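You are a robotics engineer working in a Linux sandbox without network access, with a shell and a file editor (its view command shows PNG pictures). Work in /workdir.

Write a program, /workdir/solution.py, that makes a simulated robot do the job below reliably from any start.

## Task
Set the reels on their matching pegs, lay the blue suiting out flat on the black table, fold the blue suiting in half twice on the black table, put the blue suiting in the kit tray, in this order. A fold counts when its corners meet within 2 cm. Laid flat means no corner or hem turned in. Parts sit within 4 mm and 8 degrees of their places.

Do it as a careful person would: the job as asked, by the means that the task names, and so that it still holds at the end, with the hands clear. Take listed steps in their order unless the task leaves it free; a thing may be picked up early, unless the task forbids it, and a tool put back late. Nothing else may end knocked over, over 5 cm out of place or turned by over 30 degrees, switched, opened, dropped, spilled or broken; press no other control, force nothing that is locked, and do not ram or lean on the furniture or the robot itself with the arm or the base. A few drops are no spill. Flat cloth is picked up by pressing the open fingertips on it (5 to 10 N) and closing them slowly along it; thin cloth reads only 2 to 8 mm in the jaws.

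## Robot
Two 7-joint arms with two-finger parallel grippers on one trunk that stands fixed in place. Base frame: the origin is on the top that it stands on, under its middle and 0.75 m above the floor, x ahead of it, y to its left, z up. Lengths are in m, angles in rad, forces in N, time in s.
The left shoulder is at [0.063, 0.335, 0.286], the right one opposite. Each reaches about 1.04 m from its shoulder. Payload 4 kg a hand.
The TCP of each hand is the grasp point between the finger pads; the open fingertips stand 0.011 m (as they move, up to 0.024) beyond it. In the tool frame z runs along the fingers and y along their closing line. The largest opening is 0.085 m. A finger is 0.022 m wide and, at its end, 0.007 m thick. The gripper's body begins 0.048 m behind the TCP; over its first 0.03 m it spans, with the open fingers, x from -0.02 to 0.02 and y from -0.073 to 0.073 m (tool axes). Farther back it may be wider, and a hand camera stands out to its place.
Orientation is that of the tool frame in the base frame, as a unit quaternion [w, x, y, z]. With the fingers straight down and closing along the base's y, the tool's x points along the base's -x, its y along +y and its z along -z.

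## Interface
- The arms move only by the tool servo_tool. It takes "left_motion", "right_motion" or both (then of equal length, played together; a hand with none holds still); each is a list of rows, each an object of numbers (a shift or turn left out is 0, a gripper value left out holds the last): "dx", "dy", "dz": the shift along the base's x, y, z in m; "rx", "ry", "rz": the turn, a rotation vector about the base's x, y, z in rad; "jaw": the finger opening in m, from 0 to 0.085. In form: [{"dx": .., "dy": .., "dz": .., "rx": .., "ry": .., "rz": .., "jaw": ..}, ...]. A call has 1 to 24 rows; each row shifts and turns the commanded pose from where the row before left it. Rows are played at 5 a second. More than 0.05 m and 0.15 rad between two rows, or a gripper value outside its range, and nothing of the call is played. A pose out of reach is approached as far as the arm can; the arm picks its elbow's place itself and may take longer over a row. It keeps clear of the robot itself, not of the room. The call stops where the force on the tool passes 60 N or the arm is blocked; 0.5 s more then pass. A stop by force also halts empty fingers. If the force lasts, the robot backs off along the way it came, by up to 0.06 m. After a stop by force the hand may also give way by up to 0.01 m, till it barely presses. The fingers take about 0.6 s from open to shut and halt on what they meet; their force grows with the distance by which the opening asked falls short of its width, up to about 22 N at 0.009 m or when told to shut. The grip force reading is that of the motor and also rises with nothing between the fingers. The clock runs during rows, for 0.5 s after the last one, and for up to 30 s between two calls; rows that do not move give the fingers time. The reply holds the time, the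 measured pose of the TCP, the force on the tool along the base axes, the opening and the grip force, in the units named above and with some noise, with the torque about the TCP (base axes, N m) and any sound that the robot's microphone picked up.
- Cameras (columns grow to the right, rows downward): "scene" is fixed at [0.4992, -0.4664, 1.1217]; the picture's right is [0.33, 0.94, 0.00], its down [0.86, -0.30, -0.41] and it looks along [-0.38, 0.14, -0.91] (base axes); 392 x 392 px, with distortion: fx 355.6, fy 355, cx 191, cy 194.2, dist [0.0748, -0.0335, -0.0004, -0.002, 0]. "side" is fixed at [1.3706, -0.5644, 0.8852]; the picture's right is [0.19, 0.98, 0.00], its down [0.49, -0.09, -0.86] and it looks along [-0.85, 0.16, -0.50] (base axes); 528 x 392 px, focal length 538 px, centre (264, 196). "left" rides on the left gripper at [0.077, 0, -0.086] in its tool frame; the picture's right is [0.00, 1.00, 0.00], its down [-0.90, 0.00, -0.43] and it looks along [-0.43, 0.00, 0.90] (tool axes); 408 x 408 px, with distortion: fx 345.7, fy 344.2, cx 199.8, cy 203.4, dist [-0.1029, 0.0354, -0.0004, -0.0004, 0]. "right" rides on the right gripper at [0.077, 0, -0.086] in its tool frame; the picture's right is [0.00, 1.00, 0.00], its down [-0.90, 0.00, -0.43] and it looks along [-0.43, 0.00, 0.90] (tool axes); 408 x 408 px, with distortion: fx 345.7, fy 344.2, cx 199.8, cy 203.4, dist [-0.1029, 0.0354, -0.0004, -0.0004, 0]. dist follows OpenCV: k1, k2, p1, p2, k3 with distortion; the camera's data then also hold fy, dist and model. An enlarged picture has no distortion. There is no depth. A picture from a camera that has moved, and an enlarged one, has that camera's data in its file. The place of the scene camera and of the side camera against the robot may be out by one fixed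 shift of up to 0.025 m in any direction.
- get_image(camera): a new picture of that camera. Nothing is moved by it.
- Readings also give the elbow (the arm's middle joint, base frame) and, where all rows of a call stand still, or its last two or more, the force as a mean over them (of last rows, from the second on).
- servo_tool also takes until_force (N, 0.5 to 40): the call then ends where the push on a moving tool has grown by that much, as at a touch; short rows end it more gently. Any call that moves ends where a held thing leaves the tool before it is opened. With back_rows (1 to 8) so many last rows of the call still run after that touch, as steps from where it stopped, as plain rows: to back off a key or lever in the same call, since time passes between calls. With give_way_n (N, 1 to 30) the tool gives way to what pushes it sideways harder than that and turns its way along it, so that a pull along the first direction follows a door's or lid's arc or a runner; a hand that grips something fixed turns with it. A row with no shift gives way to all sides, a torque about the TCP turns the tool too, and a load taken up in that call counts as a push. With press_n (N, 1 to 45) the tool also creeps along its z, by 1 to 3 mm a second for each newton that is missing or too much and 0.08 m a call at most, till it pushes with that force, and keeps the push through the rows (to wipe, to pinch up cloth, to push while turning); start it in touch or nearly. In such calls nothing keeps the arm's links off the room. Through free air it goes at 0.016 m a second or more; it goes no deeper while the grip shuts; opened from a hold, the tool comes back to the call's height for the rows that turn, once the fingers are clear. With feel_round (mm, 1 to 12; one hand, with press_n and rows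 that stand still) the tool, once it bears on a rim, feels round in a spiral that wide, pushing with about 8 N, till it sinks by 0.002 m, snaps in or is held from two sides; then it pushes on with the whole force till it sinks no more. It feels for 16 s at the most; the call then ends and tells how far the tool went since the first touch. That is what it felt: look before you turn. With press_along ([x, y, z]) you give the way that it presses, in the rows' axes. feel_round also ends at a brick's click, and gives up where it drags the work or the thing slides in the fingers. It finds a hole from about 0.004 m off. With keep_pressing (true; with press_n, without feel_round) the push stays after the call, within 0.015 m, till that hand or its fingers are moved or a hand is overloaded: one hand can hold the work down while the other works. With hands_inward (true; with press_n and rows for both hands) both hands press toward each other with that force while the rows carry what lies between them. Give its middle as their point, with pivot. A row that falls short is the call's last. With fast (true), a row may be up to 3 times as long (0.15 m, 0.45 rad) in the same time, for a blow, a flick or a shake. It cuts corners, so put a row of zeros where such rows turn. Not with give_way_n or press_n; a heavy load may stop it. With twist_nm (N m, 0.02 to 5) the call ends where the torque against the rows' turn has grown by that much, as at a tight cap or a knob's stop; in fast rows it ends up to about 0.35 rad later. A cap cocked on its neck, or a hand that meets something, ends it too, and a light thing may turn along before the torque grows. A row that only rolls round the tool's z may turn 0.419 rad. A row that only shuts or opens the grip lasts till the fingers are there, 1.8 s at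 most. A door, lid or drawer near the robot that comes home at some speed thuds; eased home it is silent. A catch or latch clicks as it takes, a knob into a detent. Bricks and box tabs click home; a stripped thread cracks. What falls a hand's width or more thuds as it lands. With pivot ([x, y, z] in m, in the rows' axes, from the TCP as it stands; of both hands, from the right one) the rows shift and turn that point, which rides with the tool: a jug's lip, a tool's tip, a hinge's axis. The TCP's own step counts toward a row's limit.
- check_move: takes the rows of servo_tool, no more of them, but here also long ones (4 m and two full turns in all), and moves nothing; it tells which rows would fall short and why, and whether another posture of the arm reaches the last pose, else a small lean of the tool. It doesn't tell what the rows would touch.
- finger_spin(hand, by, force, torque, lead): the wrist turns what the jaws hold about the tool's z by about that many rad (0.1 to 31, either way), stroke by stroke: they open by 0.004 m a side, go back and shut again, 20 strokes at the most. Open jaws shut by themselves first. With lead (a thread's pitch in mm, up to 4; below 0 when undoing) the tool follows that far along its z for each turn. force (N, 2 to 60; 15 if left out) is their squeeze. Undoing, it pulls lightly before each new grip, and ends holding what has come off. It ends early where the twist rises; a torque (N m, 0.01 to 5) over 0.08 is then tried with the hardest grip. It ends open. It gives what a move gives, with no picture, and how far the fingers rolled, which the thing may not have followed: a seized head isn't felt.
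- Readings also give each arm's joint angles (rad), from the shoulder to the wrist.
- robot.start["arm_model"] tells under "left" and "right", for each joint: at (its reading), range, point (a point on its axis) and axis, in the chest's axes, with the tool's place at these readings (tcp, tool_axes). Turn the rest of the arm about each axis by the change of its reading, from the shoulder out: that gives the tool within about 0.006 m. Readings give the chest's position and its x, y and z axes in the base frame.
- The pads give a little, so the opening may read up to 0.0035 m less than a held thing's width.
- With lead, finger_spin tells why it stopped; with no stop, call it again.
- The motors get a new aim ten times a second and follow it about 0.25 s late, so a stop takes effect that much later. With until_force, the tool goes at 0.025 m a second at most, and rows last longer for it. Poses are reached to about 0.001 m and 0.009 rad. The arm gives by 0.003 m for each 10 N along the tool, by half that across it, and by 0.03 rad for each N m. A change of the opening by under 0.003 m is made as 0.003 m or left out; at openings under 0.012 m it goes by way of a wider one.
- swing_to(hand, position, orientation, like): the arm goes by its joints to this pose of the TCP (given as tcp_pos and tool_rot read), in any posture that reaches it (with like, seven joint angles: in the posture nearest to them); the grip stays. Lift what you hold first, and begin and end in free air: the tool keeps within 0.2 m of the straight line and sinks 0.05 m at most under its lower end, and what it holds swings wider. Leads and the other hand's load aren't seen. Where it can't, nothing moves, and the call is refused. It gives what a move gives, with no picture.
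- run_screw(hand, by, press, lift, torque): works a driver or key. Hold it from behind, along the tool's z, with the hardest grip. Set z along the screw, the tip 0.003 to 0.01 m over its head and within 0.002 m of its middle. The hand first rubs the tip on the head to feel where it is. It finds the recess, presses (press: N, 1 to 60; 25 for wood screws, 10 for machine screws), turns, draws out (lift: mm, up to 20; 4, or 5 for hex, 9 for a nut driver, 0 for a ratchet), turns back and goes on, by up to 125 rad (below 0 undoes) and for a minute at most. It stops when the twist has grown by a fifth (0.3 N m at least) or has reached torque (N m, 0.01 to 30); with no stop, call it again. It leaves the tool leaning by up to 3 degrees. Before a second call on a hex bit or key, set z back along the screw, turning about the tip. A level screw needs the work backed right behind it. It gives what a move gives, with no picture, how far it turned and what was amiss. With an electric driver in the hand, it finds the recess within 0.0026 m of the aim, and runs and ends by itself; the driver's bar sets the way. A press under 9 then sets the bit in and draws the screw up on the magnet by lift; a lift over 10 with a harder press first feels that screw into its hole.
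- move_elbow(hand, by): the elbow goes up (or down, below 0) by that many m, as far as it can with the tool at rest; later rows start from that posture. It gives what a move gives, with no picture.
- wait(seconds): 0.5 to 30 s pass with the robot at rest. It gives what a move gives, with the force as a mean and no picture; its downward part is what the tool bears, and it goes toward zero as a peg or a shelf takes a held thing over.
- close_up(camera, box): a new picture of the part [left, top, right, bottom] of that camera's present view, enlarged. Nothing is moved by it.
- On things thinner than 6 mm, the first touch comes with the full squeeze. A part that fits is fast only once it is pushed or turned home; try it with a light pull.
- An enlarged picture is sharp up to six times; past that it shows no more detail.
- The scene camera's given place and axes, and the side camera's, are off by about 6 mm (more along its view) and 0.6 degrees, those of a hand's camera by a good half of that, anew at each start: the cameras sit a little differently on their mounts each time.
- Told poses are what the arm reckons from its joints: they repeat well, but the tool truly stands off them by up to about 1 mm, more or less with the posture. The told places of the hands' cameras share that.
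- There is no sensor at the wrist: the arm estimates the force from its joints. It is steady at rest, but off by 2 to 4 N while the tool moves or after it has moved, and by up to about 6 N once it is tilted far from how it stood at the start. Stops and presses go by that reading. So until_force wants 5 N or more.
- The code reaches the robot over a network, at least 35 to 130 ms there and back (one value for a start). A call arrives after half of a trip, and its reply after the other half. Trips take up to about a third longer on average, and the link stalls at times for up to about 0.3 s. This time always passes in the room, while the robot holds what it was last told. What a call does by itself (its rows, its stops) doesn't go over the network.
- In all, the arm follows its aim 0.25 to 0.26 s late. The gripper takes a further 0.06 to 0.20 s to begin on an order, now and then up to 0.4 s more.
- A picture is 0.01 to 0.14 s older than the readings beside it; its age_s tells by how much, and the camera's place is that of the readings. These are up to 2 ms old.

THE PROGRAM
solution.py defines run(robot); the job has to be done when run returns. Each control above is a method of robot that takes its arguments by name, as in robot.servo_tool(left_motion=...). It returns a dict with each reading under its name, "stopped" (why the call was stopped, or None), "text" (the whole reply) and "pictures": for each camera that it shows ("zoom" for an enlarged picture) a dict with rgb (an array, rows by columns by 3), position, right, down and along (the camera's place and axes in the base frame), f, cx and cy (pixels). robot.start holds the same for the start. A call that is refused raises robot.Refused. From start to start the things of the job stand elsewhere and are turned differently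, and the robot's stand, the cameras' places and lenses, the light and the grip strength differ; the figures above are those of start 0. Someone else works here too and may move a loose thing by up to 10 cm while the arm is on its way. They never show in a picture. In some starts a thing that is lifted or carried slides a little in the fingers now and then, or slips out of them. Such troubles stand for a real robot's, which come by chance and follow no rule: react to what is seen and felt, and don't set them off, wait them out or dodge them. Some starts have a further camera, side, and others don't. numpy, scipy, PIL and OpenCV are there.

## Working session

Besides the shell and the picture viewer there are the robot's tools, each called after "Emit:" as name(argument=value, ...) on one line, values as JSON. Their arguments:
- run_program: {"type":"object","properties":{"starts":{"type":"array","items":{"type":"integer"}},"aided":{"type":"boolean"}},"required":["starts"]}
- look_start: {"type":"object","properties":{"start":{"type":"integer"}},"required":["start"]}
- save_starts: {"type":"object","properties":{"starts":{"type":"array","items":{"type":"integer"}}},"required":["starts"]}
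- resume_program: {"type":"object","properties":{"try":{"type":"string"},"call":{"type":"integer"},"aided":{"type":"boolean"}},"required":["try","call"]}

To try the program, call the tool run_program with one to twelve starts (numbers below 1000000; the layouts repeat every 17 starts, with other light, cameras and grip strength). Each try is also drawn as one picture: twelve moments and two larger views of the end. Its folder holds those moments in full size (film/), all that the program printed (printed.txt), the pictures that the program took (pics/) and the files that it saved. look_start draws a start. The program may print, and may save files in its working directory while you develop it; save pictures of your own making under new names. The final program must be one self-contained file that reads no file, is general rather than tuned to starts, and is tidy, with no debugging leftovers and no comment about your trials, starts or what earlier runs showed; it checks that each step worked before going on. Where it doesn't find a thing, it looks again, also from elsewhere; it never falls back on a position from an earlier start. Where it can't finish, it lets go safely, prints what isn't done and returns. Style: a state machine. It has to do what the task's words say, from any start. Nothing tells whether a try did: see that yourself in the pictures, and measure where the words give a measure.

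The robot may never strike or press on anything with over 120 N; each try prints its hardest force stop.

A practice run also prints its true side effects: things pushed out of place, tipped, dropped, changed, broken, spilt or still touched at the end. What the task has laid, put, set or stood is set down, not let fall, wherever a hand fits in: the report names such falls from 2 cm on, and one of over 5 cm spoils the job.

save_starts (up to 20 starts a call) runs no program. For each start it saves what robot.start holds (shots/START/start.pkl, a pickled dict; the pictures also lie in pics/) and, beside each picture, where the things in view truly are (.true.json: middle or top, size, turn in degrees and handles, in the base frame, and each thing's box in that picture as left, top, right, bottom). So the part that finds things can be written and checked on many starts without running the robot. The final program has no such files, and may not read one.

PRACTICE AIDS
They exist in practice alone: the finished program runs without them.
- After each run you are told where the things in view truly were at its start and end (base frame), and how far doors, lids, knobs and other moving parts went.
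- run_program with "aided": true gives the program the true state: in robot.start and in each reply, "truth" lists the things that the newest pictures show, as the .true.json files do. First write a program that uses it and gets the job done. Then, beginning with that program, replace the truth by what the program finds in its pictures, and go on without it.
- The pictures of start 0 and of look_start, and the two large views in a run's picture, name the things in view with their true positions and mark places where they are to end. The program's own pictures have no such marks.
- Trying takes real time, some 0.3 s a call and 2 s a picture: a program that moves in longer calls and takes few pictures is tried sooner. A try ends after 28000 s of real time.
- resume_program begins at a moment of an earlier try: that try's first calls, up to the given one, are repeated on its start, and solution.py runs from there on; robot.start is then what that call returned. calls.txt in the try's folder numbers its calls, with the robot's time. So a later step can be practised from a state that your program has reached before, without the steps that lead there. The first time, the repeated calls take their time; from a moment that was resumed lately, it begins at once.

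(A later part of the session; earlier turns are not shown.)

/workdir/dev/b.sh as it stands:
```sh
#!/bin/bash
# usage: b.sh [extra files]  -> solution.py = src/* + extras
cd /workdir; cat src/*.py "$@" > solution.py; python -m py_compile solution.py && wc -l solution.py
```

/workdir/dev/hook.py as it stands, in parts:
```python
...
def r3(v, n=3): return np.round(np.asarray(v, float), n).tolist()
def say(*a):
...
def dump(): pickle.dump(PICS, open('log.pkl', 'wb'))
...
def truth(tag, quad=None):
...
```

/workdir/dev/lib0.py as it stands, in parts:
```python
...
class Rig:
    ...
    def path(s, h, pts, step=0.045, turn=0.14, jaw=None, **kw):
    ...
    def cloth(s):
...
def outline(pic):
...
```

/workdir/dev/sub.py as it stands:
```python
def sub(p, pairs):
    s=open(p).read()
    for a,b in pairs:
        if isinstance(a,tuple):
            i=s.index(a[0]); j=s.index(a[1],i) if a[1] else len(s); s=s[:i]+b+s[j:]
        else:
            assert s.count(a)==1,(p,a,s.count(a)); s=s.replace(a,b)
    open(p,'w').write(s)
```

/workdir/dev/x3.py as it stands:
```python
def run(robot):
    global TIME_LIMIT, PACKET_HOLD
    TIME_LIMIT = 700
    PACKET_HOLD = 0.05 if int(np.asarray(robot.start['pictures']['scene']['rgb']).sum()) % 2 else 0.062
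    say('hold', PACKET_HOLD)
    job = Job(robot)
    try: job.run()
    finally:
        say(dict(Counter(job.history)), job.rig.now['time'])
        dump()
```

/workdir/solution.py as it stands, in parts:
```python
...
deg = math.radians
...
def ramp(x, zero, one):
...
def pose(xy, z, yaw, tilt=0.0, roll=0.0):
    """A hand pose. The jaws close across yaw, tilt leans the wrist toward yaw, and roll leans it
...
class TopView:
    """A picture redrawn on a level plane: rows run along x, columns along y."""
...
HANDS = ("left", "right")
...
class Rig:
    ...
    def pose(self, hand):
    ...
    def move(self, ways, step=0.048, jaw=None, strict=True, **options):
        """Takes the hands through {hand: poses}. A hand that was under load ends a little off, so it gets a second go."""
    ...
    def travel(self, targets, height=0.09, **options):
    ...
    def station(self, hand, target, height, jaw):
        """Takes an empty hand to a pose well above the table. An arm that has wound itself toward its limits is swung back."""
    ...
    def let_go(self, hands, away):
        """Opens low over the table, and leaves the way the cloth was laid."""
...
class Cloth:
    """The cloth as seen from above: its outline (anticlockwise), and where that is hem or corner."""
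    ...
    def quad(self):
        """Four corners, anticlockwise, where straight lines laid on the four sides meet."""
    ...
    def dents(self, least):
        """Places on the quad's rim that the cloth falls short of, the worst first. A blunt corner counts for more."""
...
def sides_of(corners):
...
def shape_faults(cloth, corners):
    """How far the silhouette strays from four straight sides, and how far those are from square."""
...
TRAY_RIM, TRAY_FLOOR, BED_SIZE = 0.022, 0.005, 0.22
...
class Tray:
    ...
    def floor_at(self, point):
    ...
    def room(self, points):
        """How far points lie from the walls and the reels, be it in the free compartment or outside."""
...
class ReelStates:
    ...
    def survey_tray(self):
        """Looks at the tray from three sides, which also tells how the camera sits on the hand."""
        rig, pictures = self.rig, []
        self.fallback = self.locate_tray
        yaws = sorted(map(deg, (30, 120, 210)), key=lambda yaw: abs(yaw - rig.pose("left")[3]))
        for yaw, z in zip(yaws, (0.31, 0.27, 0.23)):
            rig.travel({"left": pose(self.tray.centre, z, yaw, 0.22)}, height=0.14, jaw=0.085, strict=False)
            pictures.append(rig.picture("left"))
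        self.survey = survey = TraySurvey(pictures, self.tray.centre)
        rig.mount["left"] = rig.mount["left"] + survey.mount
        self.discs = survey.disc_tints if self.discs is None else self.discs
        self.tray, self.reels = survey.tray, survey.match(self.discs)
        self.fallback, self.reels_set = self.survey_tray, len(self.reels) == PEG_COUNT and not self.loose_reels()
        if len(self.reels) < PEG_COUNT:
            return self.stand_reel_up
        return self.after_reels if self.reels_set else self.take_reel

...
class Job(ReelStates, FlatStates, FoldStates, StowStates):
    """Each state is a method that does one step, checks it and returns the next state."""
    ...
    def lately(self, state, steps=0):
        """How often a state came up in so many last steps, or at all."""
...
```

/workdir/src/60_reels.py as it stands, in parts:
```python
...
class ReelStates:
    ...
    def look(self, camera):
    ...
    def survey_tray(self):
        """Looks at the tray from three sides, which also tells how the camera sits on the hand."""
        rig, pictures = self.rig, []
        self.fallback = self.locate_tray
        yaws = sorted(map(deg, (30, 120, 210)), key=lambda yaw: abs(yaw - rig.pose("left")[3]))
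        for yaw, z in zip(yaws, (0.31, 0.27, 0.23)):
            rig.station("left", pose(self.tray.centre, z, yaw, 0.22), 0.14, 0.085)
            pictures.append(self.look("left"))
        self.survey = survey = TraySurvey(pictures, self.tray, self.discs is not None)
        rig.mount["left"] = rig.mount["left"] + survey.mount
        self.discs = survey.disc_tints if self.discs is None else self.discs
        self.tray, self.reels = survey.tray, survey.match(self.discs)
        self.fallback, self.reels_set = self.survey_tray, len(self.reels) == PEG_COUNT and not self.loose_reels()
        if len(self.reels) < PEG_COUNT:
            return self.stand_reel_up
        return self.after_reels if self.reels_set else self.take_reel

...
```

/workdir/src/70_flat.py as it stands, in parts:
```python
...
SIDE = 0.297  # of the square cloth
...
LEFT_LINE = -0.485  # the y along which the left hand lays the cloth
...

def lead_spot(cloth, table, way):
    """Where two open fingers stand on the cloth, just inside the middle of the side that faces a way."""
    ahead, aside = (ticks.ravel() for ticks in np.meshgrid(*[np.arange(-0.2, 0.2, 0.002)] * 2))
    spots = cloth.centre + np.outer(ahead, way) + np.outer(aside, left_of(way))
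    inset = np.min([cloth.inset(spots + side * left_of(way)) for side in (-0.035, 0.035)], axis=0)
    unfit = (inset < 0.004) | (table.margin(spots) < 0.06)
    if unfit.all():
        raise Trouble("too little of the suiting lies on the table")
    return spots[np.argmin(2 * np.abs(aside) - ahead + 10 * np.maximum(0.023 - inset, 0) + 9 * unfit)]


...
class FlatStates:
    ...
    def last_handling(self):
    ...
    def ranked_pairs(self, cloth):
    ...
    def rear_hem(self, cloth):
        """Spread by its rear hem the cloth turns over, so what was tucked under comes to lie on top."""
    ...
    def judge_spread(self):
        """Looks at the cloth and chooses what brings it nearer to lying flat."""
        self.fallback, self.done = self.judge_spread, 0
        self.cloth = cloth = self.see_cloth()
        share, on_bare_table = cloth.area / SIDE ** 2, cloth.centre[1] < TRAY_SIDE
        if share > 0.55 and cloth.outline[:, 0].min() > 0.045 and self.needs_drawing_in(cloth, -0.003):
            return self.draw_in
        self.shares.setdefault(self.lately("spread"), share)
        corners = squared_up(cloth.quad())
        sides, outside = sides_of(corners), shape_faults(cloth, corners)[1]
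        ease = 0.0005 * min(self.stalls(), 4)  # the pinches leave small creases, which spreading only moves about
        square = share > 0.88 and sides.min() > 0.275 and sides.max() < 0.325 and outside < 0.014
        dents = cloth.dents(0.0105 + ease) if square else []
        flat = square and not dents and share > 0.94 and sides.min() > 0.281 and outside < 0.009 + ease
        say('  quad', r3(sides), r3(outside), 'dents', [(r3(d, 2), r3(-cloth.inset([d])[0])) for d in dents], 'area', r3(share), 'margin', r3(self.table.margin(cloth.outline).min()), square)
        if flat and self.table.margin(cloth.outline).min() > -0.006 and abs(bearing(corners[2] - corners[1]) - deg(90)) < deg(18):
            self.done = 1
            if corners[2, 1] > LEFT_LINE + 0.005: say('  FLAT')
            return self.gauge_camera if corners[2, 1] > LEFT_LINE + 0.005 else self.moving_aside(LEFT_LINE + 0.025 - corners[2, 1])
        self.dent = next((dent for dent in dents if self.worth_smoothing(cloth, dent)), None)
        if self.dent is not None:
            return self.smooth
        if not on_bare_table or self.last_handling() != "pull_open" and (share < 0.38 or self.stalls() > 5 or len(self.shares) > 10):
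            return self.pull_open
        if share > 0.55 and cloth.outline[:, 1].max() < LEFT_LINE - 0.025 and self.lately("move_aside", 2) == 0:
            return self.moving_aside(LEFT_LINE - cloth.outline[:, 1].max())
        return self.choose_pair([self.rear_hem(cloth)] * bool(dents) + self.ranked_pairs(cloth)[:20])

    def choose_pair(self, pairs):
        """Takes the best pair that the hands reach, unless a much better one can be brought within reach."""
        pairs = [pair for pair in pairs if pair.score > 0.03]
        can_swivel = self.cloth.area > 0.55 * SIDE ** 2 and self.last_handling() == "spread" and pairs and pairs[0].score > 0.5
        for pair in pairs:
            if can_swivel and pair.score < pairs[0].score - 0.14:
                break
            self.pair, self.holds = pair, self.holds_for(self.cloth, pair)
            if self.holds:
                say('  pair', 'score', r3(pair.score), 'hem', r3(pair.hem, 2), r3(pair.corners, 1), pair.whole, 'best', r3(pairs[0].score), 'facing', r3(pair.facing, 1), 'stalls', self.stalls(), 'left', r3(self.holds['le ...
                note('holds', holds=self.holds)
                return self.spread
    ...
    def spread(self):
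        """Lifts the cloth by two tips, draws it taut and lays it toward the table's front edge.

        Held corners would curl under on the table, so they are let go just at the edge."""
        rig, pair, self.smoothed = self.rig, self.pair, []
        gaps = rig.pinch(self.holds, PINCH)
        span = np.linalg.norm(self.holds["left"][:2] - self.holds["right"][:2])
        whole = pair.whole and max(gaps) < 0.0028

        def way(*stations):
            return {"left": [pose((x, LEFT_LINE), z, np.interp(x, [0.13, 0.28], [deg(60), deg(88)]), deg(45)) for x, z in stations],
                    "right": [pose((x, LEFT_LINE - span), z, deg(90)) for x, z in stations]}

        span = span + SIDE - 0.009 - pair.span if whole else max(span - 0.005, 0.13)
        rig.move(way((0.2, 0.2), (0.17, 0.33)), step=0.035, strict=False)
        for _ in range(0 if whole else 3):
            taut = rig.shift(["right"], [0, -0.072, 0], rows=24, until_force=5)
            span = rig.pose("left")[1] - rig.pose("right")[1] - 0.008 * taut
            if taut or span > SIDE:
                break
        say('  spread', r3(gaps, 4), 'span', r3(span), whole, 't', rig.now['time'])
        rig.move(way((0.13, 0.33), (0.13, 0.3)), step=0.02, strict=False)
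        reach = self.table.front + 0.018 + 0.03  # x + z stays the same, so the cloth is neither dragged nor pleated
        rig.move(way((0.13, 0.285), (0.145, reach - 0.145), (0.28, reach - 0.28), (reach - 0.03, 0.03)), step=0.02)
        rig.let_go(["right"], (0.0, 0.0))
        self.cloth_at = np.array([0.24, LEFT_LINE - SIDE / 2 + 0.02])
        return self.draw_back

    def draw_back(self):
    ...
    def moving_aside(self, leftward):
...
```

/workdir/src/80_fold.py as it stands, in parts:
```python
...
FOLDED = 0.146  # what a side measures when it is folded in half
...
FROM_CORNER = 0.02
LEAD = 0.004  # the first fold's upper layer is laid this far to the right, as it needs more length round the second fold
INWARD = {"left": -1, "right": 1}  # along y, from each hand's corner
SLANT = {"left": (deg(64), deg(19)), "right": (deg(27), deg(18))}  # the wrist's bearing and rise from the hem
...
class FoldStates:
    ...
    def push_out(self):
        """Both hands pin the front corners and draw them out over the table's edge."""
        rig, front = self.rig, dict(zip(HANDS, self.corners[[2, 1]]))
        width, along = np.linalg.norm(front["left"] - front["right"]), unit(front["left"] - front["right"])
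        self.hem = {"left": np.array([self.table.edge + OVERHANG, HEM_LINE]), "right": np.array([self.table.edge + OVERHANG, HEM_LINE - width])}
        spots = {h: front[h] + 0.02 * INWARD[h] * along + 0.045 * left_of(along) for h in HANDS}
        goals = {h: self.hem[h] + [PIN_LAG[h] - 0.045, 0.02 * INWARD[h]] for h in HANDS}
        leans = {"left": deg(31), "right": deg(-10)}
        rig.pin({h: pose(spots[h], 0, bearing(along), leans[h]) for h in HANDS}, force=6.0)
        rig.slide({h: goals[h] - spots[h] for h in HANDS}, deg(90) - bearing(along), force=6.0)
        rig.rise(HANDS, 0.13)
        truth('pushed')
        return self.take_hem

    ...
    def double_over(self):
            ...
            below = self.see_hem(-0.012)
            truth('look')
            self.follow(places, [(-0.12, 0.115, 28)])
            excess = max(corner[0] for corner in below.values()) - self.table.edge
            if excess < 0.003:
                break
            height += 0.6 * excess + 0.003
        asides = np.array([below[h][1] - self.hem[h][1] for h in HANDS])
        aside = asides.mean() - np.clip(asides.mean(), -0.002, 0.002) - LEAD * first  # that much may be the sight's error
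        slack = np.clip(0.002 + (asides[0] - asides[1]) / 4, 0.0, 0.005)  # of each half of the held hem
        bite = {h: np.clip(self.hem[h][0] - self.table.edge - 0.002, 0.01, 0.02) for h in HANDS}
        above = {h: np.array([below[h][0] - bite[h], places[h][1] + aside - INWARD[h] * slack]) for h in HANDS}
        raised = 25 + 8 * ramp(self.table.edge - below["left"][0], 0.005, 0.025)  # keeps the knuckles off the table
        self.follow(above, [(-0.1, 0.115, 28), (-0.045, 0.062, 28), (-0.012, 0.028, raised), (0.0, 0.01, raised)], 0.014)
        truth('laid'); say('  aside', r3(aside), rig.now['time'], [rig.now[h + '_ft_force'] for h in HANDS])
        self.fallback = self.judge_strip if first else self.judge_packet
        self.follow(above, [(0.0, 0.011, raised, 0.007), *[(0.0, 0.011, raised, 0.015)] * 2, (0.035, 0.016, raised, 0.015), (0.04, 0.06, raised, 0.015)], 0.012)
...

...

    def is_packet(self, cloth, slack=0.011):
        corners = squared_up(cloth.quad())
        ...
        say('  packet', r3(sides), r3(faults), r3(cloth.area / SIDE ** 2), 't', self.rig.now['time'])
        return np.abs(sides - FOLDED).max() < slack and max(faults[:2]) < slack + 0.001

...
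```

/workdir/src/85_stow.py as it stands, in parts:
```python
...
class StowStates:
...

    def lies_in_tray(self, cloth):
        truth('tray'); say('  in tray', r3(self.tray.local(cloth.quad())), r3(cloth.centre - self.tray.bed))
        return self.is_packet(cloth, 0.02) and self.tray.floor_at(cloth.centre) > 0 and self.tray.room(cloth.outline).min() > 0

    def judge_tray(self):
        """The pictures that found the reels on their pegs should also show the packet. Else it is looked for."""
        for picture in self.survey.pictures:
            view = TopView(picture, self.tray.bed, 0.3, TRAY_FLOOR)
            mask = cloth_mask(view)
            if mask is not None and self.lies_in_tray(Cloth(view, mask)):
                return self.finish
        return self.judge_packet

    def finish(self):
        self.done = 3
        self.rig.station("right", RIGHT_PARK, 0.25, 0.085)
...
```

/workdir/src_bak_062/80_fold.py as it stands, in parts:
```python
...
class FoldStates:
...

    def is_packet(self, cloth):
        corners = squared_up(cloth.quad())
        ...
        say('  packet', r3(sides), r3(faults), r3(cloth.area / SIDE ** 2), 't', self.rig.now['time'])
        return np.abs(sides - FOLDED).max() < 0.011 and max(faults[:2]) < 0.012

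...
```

```bash
cd /workdir && for r in runs/05[59]_* runs/06[24]_*; do grep -A1 -B1 "in tray" $r/log.txt | grep -v '^--' | sed -E 's/.*T tray .*max ([0-9]+)/max \1/; s/  in tray .*\]\] /c /; s/   T packet.*//' | tr '\n' ' ' | sed "s|^|${r: -3} |"; grep -A2 "in tray" $r/log.txt | grep "^  packet" | sed -E 's/ t .*//' | tr '\n' ' '; echo; done | grep -v '^$' | cut -c1-330
```

```text
511 max 11 c [-0.003, -0.001]    packet [0.149, 0.145, 0.146, 0.147] [0.005, 0.002, 0.004] 0.247 
513 max 11 c [-0.001, -0.002]    packet [0.146, 0.146, 0.148, 0.146] [0.007, 0.003, 0.009] 0.248 
515 max 10 c [-0.0, -0.002]    packet [0.148, 0.146, 0.149, 0.148] [0.004, 0.002, 0.005] 0.25 
516 max 12 c [-0.001, -0.004]    packet [0.153, 0.143, 0.148, 0.148] [0.007, 0.002, 0.003] 0.251 
519 max 10 c [-0.004, -0.002]    packet [0.15, 0.149, 0.147, 0.148] [0.006, 0.002, 0.005] 0.253 
520 max 19 c [-0.002, -0.001]    packet [0.149, 0.15, 0.146, 0.145] [0.006, 0.001, 0.004] 0.25 
521 max 10 c [-0.001, 0.001]    packet [0.149, 0.149, 0.147, 0.146] [0.005, 0.001, 0.004] 0.249 
539 max 13 c [-0.011, -0.008]    packet [0.161, 0.153, 0.126, 0.146] [0.009, 0.008, 0.028] 0.245 
540 max 18 c [-0.005, -0.003]    packet [0.153, 0.146, 0.148, 0.148] [0.006, 0.001, 0.005] 0.254 
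542 max 7 c [-0.002, -0.004]    packet [0.149, 0.146, 0.148, 0.15] [0.004, 0.001, 0.003] 0.252 
545 max 10 c [-0.004, -0.004]    packet [0.149, 0.146, 0.146, 0.145] [0.004, 0.002, 0.005] 0.247 
547 max 7 c [-0.006, -0.003]    packet [0.149, 0.143, 0.145, 0.146] [0.004, 0.002, 0.004] 0.244 
548 max 13 c [-0.001, -0.004]    packet [0.148, 0.145, 0.146, 0.149] [0.002, 0.001, 0.001] 0.248 
549 max 14 c [-0.003, -0.003]    packet [0.147, 0.15, 0.147, 0.147] [0.003, 0.001, 0.005] 0.25 
551 max 7 c [-0.004, 0.001]    packet [0.148, 0.146, 0.148, 0.146] [0.003, 0.002, 0.001] 0.248 
552 max 16 c [-0.004, -0.004]  max 16 c [-0.002, -0.004]  max 16 c [-0.005, -0.005]  max 16 c [-0.004, -0.006]    packet [0.154, 0.137, 0.139, 0.126] [0.01, 0.007, 0.009] 0.22   packet [0.155, 0.137, 0.138, 0.126] [0.01, 0.007, 0.004] 0.22   packet [0.155, 0.136, 0.14, 0.127] [0.011, 0.005, 0.011] 0.221   packet [0.156, 0.136, 0
554 max 7 c [-0.004, -0.004]    packet [0.151, 0.144, 0.146, 0.148] [0.005, 0.001, 0.0] 0.248 
555 max 7 c [-0.003, -0.001]    packet [0.149, 0.145, 0.146, 0.147] [0.007, 0.002, 0.002] 0.245 
556 max 37 c [-0.008, -0.002]  max 37 c [-0.009, -0.003]  max 37 c [-0.007, -0.002]  max 37 c [-0.004, -0.007]    packet [0.157, 0.142, 0.14, 0.141] [0.011, 0.003, 0.015] 0.236   packet [0.157, 0.14, 0.142, 0.142] [0.011, 0.003, 0.016] 0.238   packet [0.16, 0.142, 0.138, 0.143] [0.013, 0.005, 0.018] 0.238   packet [0.155, 0.14, 
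558 max 18 c [-0.003, -0.005]    packet [0.147, 0.143, 0.146, 0.147] [0.009, 0.002, 0.004] 0.241 
559 max 54 c [-0.006, -0.005]  max 54 c [-0.007, -0.006]  max 54 c [-0.004, -0.005]  max 54 c [-0.003, -0.003]    packet [0.149, 0.137, 0.143, 0.139] [0.014, 0.005, 0.023] 0.228   packet [0.149, 0.14, 0.148, 0.138] [0.017, 0.005, 0.026] 0.231   packet [0.152, 0.138, 0.14, 0.139] [0.015, 0.004, 0.023] 0.229   packet [0.15, 0.139,
560 max 9 c [-0.004, -0.003]    packet [0.149, 0.136, 0.138, 0.146] [0.005, 0.004, 0.005] 0.232 
561 max 15 c [-0.006, -0.003]  max 15 c [-0.005, -0.003]  max 15 c [-0.007, -0.004]  max 15 c [-0.001, -0.001]    packet [0.159, 0.14, 0.136, 0.138] [0.011, 0.006, 0.009] 0.232   packet [0.158, 0.138, 0.137, 0.14] [0.01, 0.005, 0.006] 0.232   packet [0.159, 0.139, 0.138, 0.138] [0.011, 0.005, 0.01] 0.233   packet [0.157, 0.137, 
562 max 7 c [-0.002, -0.001]    packet [0.147, 0.144, 0.147, 0.148] [0.004, 0.001, 0.001] 0.246 
563 max 21 c [-0.003, -0.009]  max 21 c [-0.002, -0.009]  max 21 c [-0.004, -0.01]  max 21 c [0.0, -0.009]    packet [0.155, 0.122, 0.149, 0.14] [0.012, 0.004, 0.025] 0.223   packet [0.154, 0.122, 0.154, 0.14] [0.01, 0.004, 0.016] 0.226   packet [0.157, 0.122, 0.147, 0.141] [0.013, 0.004, 0.025] 0.223   packet [0.156, 0.12, 0.14
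566 max 15 c [-0.0, -0.003]    packet [0.149, 0.149, 0.148, 0.147] [0.004, 0.001, 0.002] 0.251 
570 max 10 c [-0.006, -0.012]  max 10 c [-0.006, -0.013]  max 10 c [-0.005, -0.012]  max 10 c [-0.007, -0.012]    packet [0.15, 0.122, 0.142, 0.148] [0.009, 0.003, 0.006] 0.225   packet [0.152, 0.123, 0.142, 0.147] [0.009, 0.003, 0.002] 0.225   packet [0.154, 0.121, 0.144, 0.149] [0.01, 0.004, 0.008] 0.228   packet [0.154, 0.125
572 max 10 c [-0.001, -0.004]    packet [0.148, 0.149, 0.149, 0.145] [0.007, 0.002, 0.005] 0.251 
573 max 14 c [-0.004, -0.017]  max 14 c [-0.004, -0.019]  max 14 c [-0.002, -0.017]  max 14 c [-0.002, -0.016]    packet [0.155, 0.108, 0.152, 0.149] [0.018, 0.002, 0.026] 0.213   packet [0.156, 0.108, 0.151, 0.148] [0.018, 0.002, 0.028] 0.212   packet [0.155, 0.106, 0.154, 0.149] [0.015, 0.003, 0.016] 0.215   packet [0.156, 0.1
574 max 8 c [-0.005, -0.009]    packet [0.15, 0.142, 0.146, 0.144] [0.004, 0.003, 0.001] 0.243 
```

```bash
cd /workdir && for r in runs/06[24]_start{552,556,559,561,563,570,573}; do [ -d $r ] && { echo ${r: -3} $(grep hold $r/log.txt | head -1); grep -A2 "in tray" $r/log.txt | grep "^  packet" | sed -E 's/ t .*//'; }; done; grep -h "^PACKET_HOLD" src_bak_05[59]/*.py src_bak_062/*.py; grep "^hold" runs/064_*/log.txt; cat dev/pk.py | head -40
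```

```text
552
  packet [0.154, 0.137, 0.139, 0.126] [0.01, 0.007, 0.009] 0.22
  packet [0.155, 0.137, 0.138, 0.126] [0.01, 0.007, 0.004] 0.22
  packet [0.155, 0.136, 0.14, 0.127] [0.011, 0.005, 0.011] 0.221
  packet [0.156, 0.136, 0.138, 0.129] [0.01, 0.004, 0.01] 0.221
556
  packet [0.157, 0.142, 0.14, 0.141] [0.011, 0.003, 0.015] 0.236
  packet [0.157, 0.14, 0.142, 0.142] [0.011, 0.003, 0.016] 0.238
  packet [0.16, 0.142, 0.138, 0.143] [0.013, 0.005, 0.018] 0.238
  packet [0.155, 0.14, 0.137, 0.14] [0.011, 0.003, 0.015] 0.231
559
  packet [0.149, 0.137, 0.143, 0.139] [0.014, 0.005, 0.023] 0.228
  packet [0.149, 0.14, 0.148, 0.138] [0.017, 0.005, 0.026] 0.231
  packet [0.152, 0.138, 0.14, 0.139] [0.015, 0.004, 0.023] 0.229
  packet [0.15, 0.139, 0.14, 0.139] [0.012, 0.004, 0.02] 0.227
561
  packet [0.159, 0.14, 0.136, 0.138] [0.011, 0.006, 0.009] 0.232
  packet [0.158, 0.138, 0.137, 0.14] [0.01, 0.005, 0.006] 0.232
  packet [0.159, 0.139, 0.138, 0.138] [0.011, 0.005, 0.01] 0.233
  packet [0.157, 0.137, 0.133, 0.137] [0.01, 0.006, 0.007] 0.224
563 hold 0.062
  packet [0.155, 0.122, 0.149, 0.14] [0.012, 0.004, 0.025] 0.223
  packet [0.154, 0.122, 0.154, 0.14] [0.01, 0.004, 0.016] 0.226
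  packet [0.157, 0.122, 0.147, 0.141] [0.013, 0.004, 0.025] 0.223
  packet [0.156, 0.12, 0.145, 0.141] [0.012, 0.005, 0.026] 0.221
570 hold 0.05
  packet [0.15, 0.122, 0.142, 0.148] [0.009, 0.003, 0.006] 0.225
  packet [0.152, 0.123, 0.142, 0.147] [0.009, 0.003, 0.002] 0.225
  packet [0.154, 0.121, 0.144, 0.149] [0.01, 0.004, 0.008] 0.228
  packet [0.154, 0.125, 0.144, 0.15] [0.008, 0.003, 0.004] 0.233
573 hold 0.05
  packet [0.155, 0.108, 0.152, 0.149] [0.018, 0.002, 0.026] 0.213
  packet [0.156, 0.108, 0.151, 0.148] [0.018, 0.002, 0.028] 0.212
  packet [0.155, 0.106, 0.154, 0.149] [0.015, 0.003, 0.016] 0.215
  packet [0.156, 0.106, 0.146, 0.147] [0.013, 0.004, 0.021] 0.21
PACKET_HOLD = 0.068  # from the packet's open corner, along its hems
PACKET_HOLD = 0.068  # from the packet's open corner, along its hems
PACKET_HOLD = 0.068  # from the packet's open corner, along its hems
runs/064_start563/log.txt:hold 0.062
runs/064_start564/log.txt:hold 0.062
runs/064_start565/log.txt:hold 0.05
runs/064_start566/log.txt:hold 0.062
runs/064_start567/log.txt:hold 0.062
runs/064_start568/log.txt:hold 0.05
runs/064_start569/log.txt:hold 0.05
runs/064_start570/log.txt:hold 0.05
runs/064_start571/log.txt:hold 0.062
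runs/064_start572/log.txt:hold 0.062
runs/064_start573/log.txt:hold 0.05
runs/064_start574/log.txt:hold 0.05
# usage: pk.py run : the packet on the table, at the hem look, and in the tray
import sys,pickle,glob,re
sys.path.insert(0,'/workdir/dev')
from mont import mont
exec(''.join(open(f).read() for f in sorted(glob.glob('/workdir/src/*.py'))))
ims=[];lab=[]
def tv(e,z,size=0.24,mask=True):
    t=[t for t in e['truth'] if t['name']=='blue suiting'][0]
    v=TopView(e['pic'],t['centre'] if 'centre' in t else t['middle'],size,z,0.001)
    im=np.ascontiguousarray((255*(np.clip(v.rgb/np.percentile(v.rgb,99),0,1))**0.8).astype(np.uint8)[...,::-1])
    for c in t['own_corners']: cv2.drawMarker(im,tuple(int(a) for a in ((np.array(c[:2])-v.origin)/v.step)[::-1]),(255,0,255),cv2.MARKER_CROSS,5,1)
    return im
for s in sys.argv[2].split(','):
    r='/workdir/runs/%s_start%s'%(sys.argv[1],s)
    L=pickle.load(open(r+'/log.pkl','rb')); T=open(r+'/log.txt').read().split('\n')
    i=[i for i,l in enumerate(T) if l.startswith('  packet')][0]
    k=int([m for m in T[:i] if m.startswith('look')][-1].split()[1])
    ims.append(tv(L[k],0.002)); lab.append(s+' table')
    ims.append(cv2.resize(np.ascontiguousarray(L[k+4]['pic']['rgb'][...,::-1]),(240,240),interpolation=cv2.INTER_AREA)); lab.append('hem')
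    for j in (5,6,7): ims.append(tv(L[k+j],0.006)); lab.append('tray')
    if k+8<len(L): ims.append(tv(L[k+8],0.006)); lab.append('next')
    else: ims.append(np.zeros((240,240,3),np.uint8)); lab.append('')
mont(ims,'/workdir/view/a.png',6,1.0,lab)
```

```bash
cd /workdir && cat > /tmp/e2.py <<'EOF'
import sys; sys.path.insert(0,'/workdir/dev')
from sub import sub
sub('src/60_reels.py', [
('rig.station("left", pose(self.tray.centre, z, yaw, 0.22), 0.14, 0.085)', 'rig.travel({"left": pose(self.tray.centre, z, yaw, 0.22)}, height=0.14, jaw=0.085, strict=False)'),
])
sub('src/70_flat.py', [
('''def lead_spot(cloth, table, way):
    """Where two open fingers stand on the cloth, just inside the middle of the side that faces a way."""
''','''def lead_spot(cloth, table, way):
    """Where two open fingers stand on the cloth, just inside the middle of the side that faces a way.
    On the left side, they keep ahead of the right arm's base."""
    middle = np.array([max(cloth.centre[0], 0.25), cloth.centre[1]]) if way[1] > 0.5 else cloth.centre
'''),
('spots = cloth.centre + np.outer(ahead, way)', 'spots = middle + np.outer(ahead, way)'),
(('''        square = share > 0.88''','''        dents = cloth.dents('''), '''        shunted = self.lately("move_aside", 2)  # that distorts the cloth a little
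        square = share > 0.88 - 0.03 * shunted and sides.min() > 0.275 - 0.012 * shunted and sides.max() < 0.325 and outside < 0.014
'''),
(('''            if corners[2, 1] > LEFT_LINE + 0.005: say''','''        self.dent = next('''), '''            short = LEFT_LINE + 0.005 - corners[2, 1]
            if short < 0.015 * shunted:
                say('  FLAT')
                return self.gauge_camera
            if self.lately("move_aside", 6) < 3:
                return self.moving_aside(short + 0.02)
'''),
('''        if share > 0.55 and cloth.outline[:, 1].max() < LEFT_LINE - 0.025 and self.lately("move_aside", 2) == 0:
            return self.moving_aside(LEFT_LINE - cloth.outline[:, 1].max())
        return self.choose_pair([self.rear_hem(cloth)] * bool(dents) + self.ranked_pairs(cloth)[:20])

    def choose_pair(self, pairs):
        """Takes the best pair that the hands reach, unless a much better one can be brought within reach."""
        pairs = [pair for pair in pairs if pair.score > 0.03]
        can_swivel = self.cloth.area > 0.55 * SIDE ** 2 and self.last_handling() == "spread" and pairs and pairs[0].score > 0.5
''','''        return self.choose_pair([self.rear_hem(cloth)] * bool(dents) + self.ranked_pairs(cloth)[:20])

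    def choose_pair(self, pairs):
        """Takes the best pair that the hands reach, unless a much better one can be brought within reach."""
        pairs = [pair for pair in pairs if pair.score > 0.03]
        slides = self.cloth.area > 0.55 * SIDE ** 2 and pairs
        can_swivel = slides and self.last_handling() == "spread" and pairs[0].score > 0.5
        if slides and self.lately("move_aside", 2) == 0:
            endwise = abs(pairs[0].facing[0]) > 0.8
            short = LEFT_LINE - (pairs[0].tips if endwise else self.cloth.outline)[:, 1].max()
            if short > 0.025 and (endwise or not can_swivel):
                return self.moving_aside(min(short, LEFT_LINE + 0.04 - self.cloth.outline[:, 1].max()))
'''),
('''        whole = pair.whole and max(gaps) < 0.0028
''','''        whole = pair.whole and max(gaps) < 0.0028
        gathered = abs(math.sin(self.holds["left"][3] - pair.yaw))  # jaws that close askew also take up some of the span
'''),
('''        span = span + SIDE - 0.009 - pair.span if whole else max(span - 0.005, 0.13)
''','''        span = span + SIDE - 0.009 - pair.span - 0.012 * gathered if whole else max(span - 0.005 - 0.02 * gathered, 0.13)
'''),
('''        reach = self.table.front + 0.018 + 0.03  # x + z stays the same, so the cloth is neither dragged nor pleated
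        rig.move(way((0.13, 0.285), (0.145, reach - 0.145), (0.28, reach - 0.28), (reach - 0.03, 0.03)), step=0.02)
        rig.let_go(["right"], (0.0, 0.0))
        self.cloth_at = np.array([0.24, LEFT_LINE - SIDE / 2 + 0.02])
        return self.draw_back
''','''        self.cloth_at = np.array([0.24, LEFT_LINE - span / 2])
        if not whole and self.cloth.area < 0.45 * SIDE ** 2:  # a heap could tumble over the edge
            rig.move(way((0.135, 0.235), (0.28, 0.09), (self.table.front - 0.04, 0.033)), step=0.02)
            rig.let_go(HANDS, (0.012, 0.0))
            return self.judge_spread
        reach = self.table.front + 0.018 + 0.03  # x + z stays the same, so the cloth is neither dragged nor pleated
        rig.move(way((0.13, 0.285), (0.145, reach - 0.145), (0.28, reach - 0.28), (reach - 0.03, 0.03)), step=0.02)
        rig.let_go(["right"], (0.0, 0.0))
        return self.draw_back
'''),
])
sub('src/80_fold.py', [
('''LEAD = 0.004  # the first fold's upper layer is laid this far to the right, as it needs more length round the second fold
''','''LEAD = 0.0065  # the first fold's upper layer is aimed this far to the right, as it needs more length round the second fold
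'''),
('''leans = {"left": deg(31), "right": deg(-10)}''','''leans = {"left": deg(31 + 7 * ramp(spots["left"][1], LEFT_LINE, LEFT_LINE - 0.02)), "right": deg(-10)}'''),
('''        aside = asides.mean() - np.clip(asides.mean(), -0.002, 0.002) - LEAD * first  # that much may be the sight's error
''','''        aside = 1.3 * asides.mean() - LEAD if first else asides.mean() - np.clip(asides.mean(), -0.002, 0.002)
'''),
('''        above = {h: np.array([below[h][0] - bite[h], places[h][1] + aside - INWARD[h] * slack]) for h in HANDS}
''','''        creep = {h: first * (0.0035 - 0.006 * ramp(self.table.edge - below[h][0], 0.005, 0.025)) for h in HANDS}  # of a hem that lies at the very edge
        above = {h: np.array([below[h][0] + creep[h] - bite[h], places[h][1] + aside - INWARD[h] * slack]) for h in HANDS}
'''),
('''    def is_packet(self, cloth, slack=0.011):''','''    def is_packet(self, cloth):'''),
('''< slack and max(faults[:2]) < slack + 0.001''','''< 0.011 and max(faults[:2]) < 0.012'''),
])
sub('src/85_stow.py', [
(('''    def lies_in_tray(self, cloth):''','''    def finish(self):'''), '''    def lies_in_tray(self, cloth):
        """A pleat only shortens the packet. Corners that have come apart make it ragged or skewed."""
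        corners = cloth.quad()
        sides, faults = sides_of(corners), shape_faults(cloth, corners)
        truth('tray'); say('  in tray', r3(cloth.centre - self.tray.bed), r3(sides), r3(faults), r3(cloth.area / SIDE ** 2), 't', self.rig.now['time'])
        folded = sides.min() > 0.105 and sides.max() < FOLDED + 0.02 and max(faults) < 0.01 + 0.003 * self.lately("lay_packet")
        return folded and self.tray.floor_at(cloth.centre) > 0 and self.tray.room(cloth.outline).min() > 0

    def judge_tray(self):
        """The pictures that found the reels on their pegs should also show the packet. Else it gets a closer look."""
        views = [TopView(picture, self.tray.bed, 0.3, TRAY_FLOOR) for picture in self.survey.pictures]
        good = sum(mask is not None and self.lies_in_tray(Cloth(view, mask)) for view, mask in zip(views, map(cloth_mask, views)))
        return self.finish if good > 1 else self.judge_packet

'''),
])
open('dev/x3.py','w').write('''def run(robot):
    global TIME_LIMIT
    TIME_LIMIT = 1000
    job = Job(robot)
    try: job.run()
    finally:
        say(dict(Counter(job.history)), job.rig.now['time'])
        dump()
''')
EOF
python /tmp/e2.py && bash dev/b.sh dev/hook.py dev/x3.py && python -m pyflakes solution.py; sed -n '/def judge_spread/,/def smooth/p' src/70_flat.py
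```

```text
1771 solution.py
    def judge_spread(self):
        """Looks at the cloth and chooses what brings it nearer to lying flat."""
        self.fallback, self.done = self.judge_spread, 0
        self.cloth = cloth = self.see_cloth()
        share, on_bare_table = cloth.area / SIDE ** 2, cloth.centre[1] < TRAY_SIDE
        if share > 0.55 and cloth.outline[:, 0].min() > 0.045 and self.needs_drawing_in(cloth, -0.003):
            return self.draw_in
        self.shares.setdefault(self.lately("spread"), share)
        corners = squared_up(cloth.quad())
        sides, outside = sides_of(corners), shape_faults(cloth, corners)[1]
        ease = 0.0005 * min(self.stalls(), 4)  # the pinches leave small creases, which spreading only moves about
        shunted = self.lately("move_aside", 2)  # that distorts the cloth a little
        square = share > 0.88 - 0.03 * shunted and sides.min() > 0.275 - 0.012 * shunted and sides.max() < 0.325 and outside < 0.014
        dents = cloth.dents(0.0105 + ease) if square else []
        flat = square and not dents and share > 0.94 and sides.min() > 0.281 and outside < 0.009 + ease
        say('  quad', r3(sides), r3(outside), 'dents', [(r3(d, 2), r3(-cloth.inset([d])[0])) for d in dents], 'area', r3(share), 'margin', r3(self.table.margin(cloth.outline).min()), square)
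        if flat and self.table.margin(cloth.outline).min() > -0.006 and abs(bearing(corners[2] - corners[1]) - deg(90)) < deg(18):
            self.done = 1
            short = LEFT_LINE + 0.005 - corners[2, 1]
            if short < 0.015 * shunted:
                say('  FLAT')
                return self.gauge_camera
            if self.lately("move_aside", 6) < 3:
                return self.moving_aside(short + 0.02)
        self.dent = next((dent for dent in dents if self.worth_smoothing(cloth, dent)), None)
        if self.dent is not None:
            return self.smooth
        if not on_bare_table or self.last_handling() != "pull_open" and (share < 0.38 or self.stalls() > 5 or len(self.shares) > 10):
            return self.pull_open
        return self.choose_pair([self.rear_hem(cloth)] * bool(dents) + self.ranked_pairs(cloth)[:20])

    def choose_pair(self, pairs):
        """Takes the best pair that the hands reach, unless a much better one can be brought within reach."""
        pairs = [pair for pair in pairs if pair.score > 0.03]
        slides = self.cloth.area > 0.55 * SIDE ** 2 and pairs
        can_swivel = slides and self.last_handling() == "spread" and pairs[0].score > 0.5
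        if slides and self.lately("move_aside", 2) == 0:
            endwise = abs(pairs[0].facing[0]) > 0.8
            short = LEFT_LINE - (pairs[0].tips if endwise else self.cloth.outline)[:, 1].max()
            if short > 0.025 and (endwise or not can_swivel):
                return self.moving_aside(min(short, LEFT_LINE + 0.04 - self.cloth.outline[:, 1].max()))
        for pair in pairs:
            if can_swivel and pair.score < pairs[0].score - 0.14:
                break
            self.pair, self.holds = pair, self.holds_for(self.cloth, pair)
            if self.holds:
                say('  pair', 'score', r3(pair.score), 'hem', r3(pair.hem, 2), r3(pair.corners, 1), pair.whole, 'best', r3(pairs[0].score), 'facing', r3(pair.facing, 1), 'stalls', self.stalls(), 'left', r3(self.holds['left'][:2]), r3(np.degrees(self.holds['left'][3:5]), 0))
                note('holds', holds=self.holds)
                return self.spread
        if can_swivel:
            self.pair = pairs[0]
            return self.swivel
        return self.pull_open
    def smooth(self):
python3.13: No module named pyflakes
```

```bash
cd /workdir && cat > /tmp/e3.py <<'EOF'
import sys; sys.path.insert(0,'/workdir/dev')
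from sub import sub
sub('src/70_flat.py', [
('''            endwise = abs(pairs[0].facing[0]) > 0.8
            short = LEFT_LINE - (pairs[0].tips if endwise else self.cloth.outline)[:, 1].max()
            if short > 0.025 and (endwise or not can_swivel):
                return self.moving_aside(min(short, LEFT_LINE + 0.04 - self.cloth.outline[:, 1].max()))
''','''            endwise, leftmost = abs(pairs[0].facing[0]) > 0.8, self.cloth.outline[:, 1].max()
            short = LEFT_LINE - (max(pairs[0].tips[:, 1].max(), leftmost - 0.04) if endwise else leftmost)
            if short > 0.025 and (endwise or not can_swivel):
                return self.moving_aside(short)
'''),
])
EOF
python /tmp/e3.py && bash dev/b.sh dev/hook.py dev/x3.py
```

```text
1771 solution.py
```

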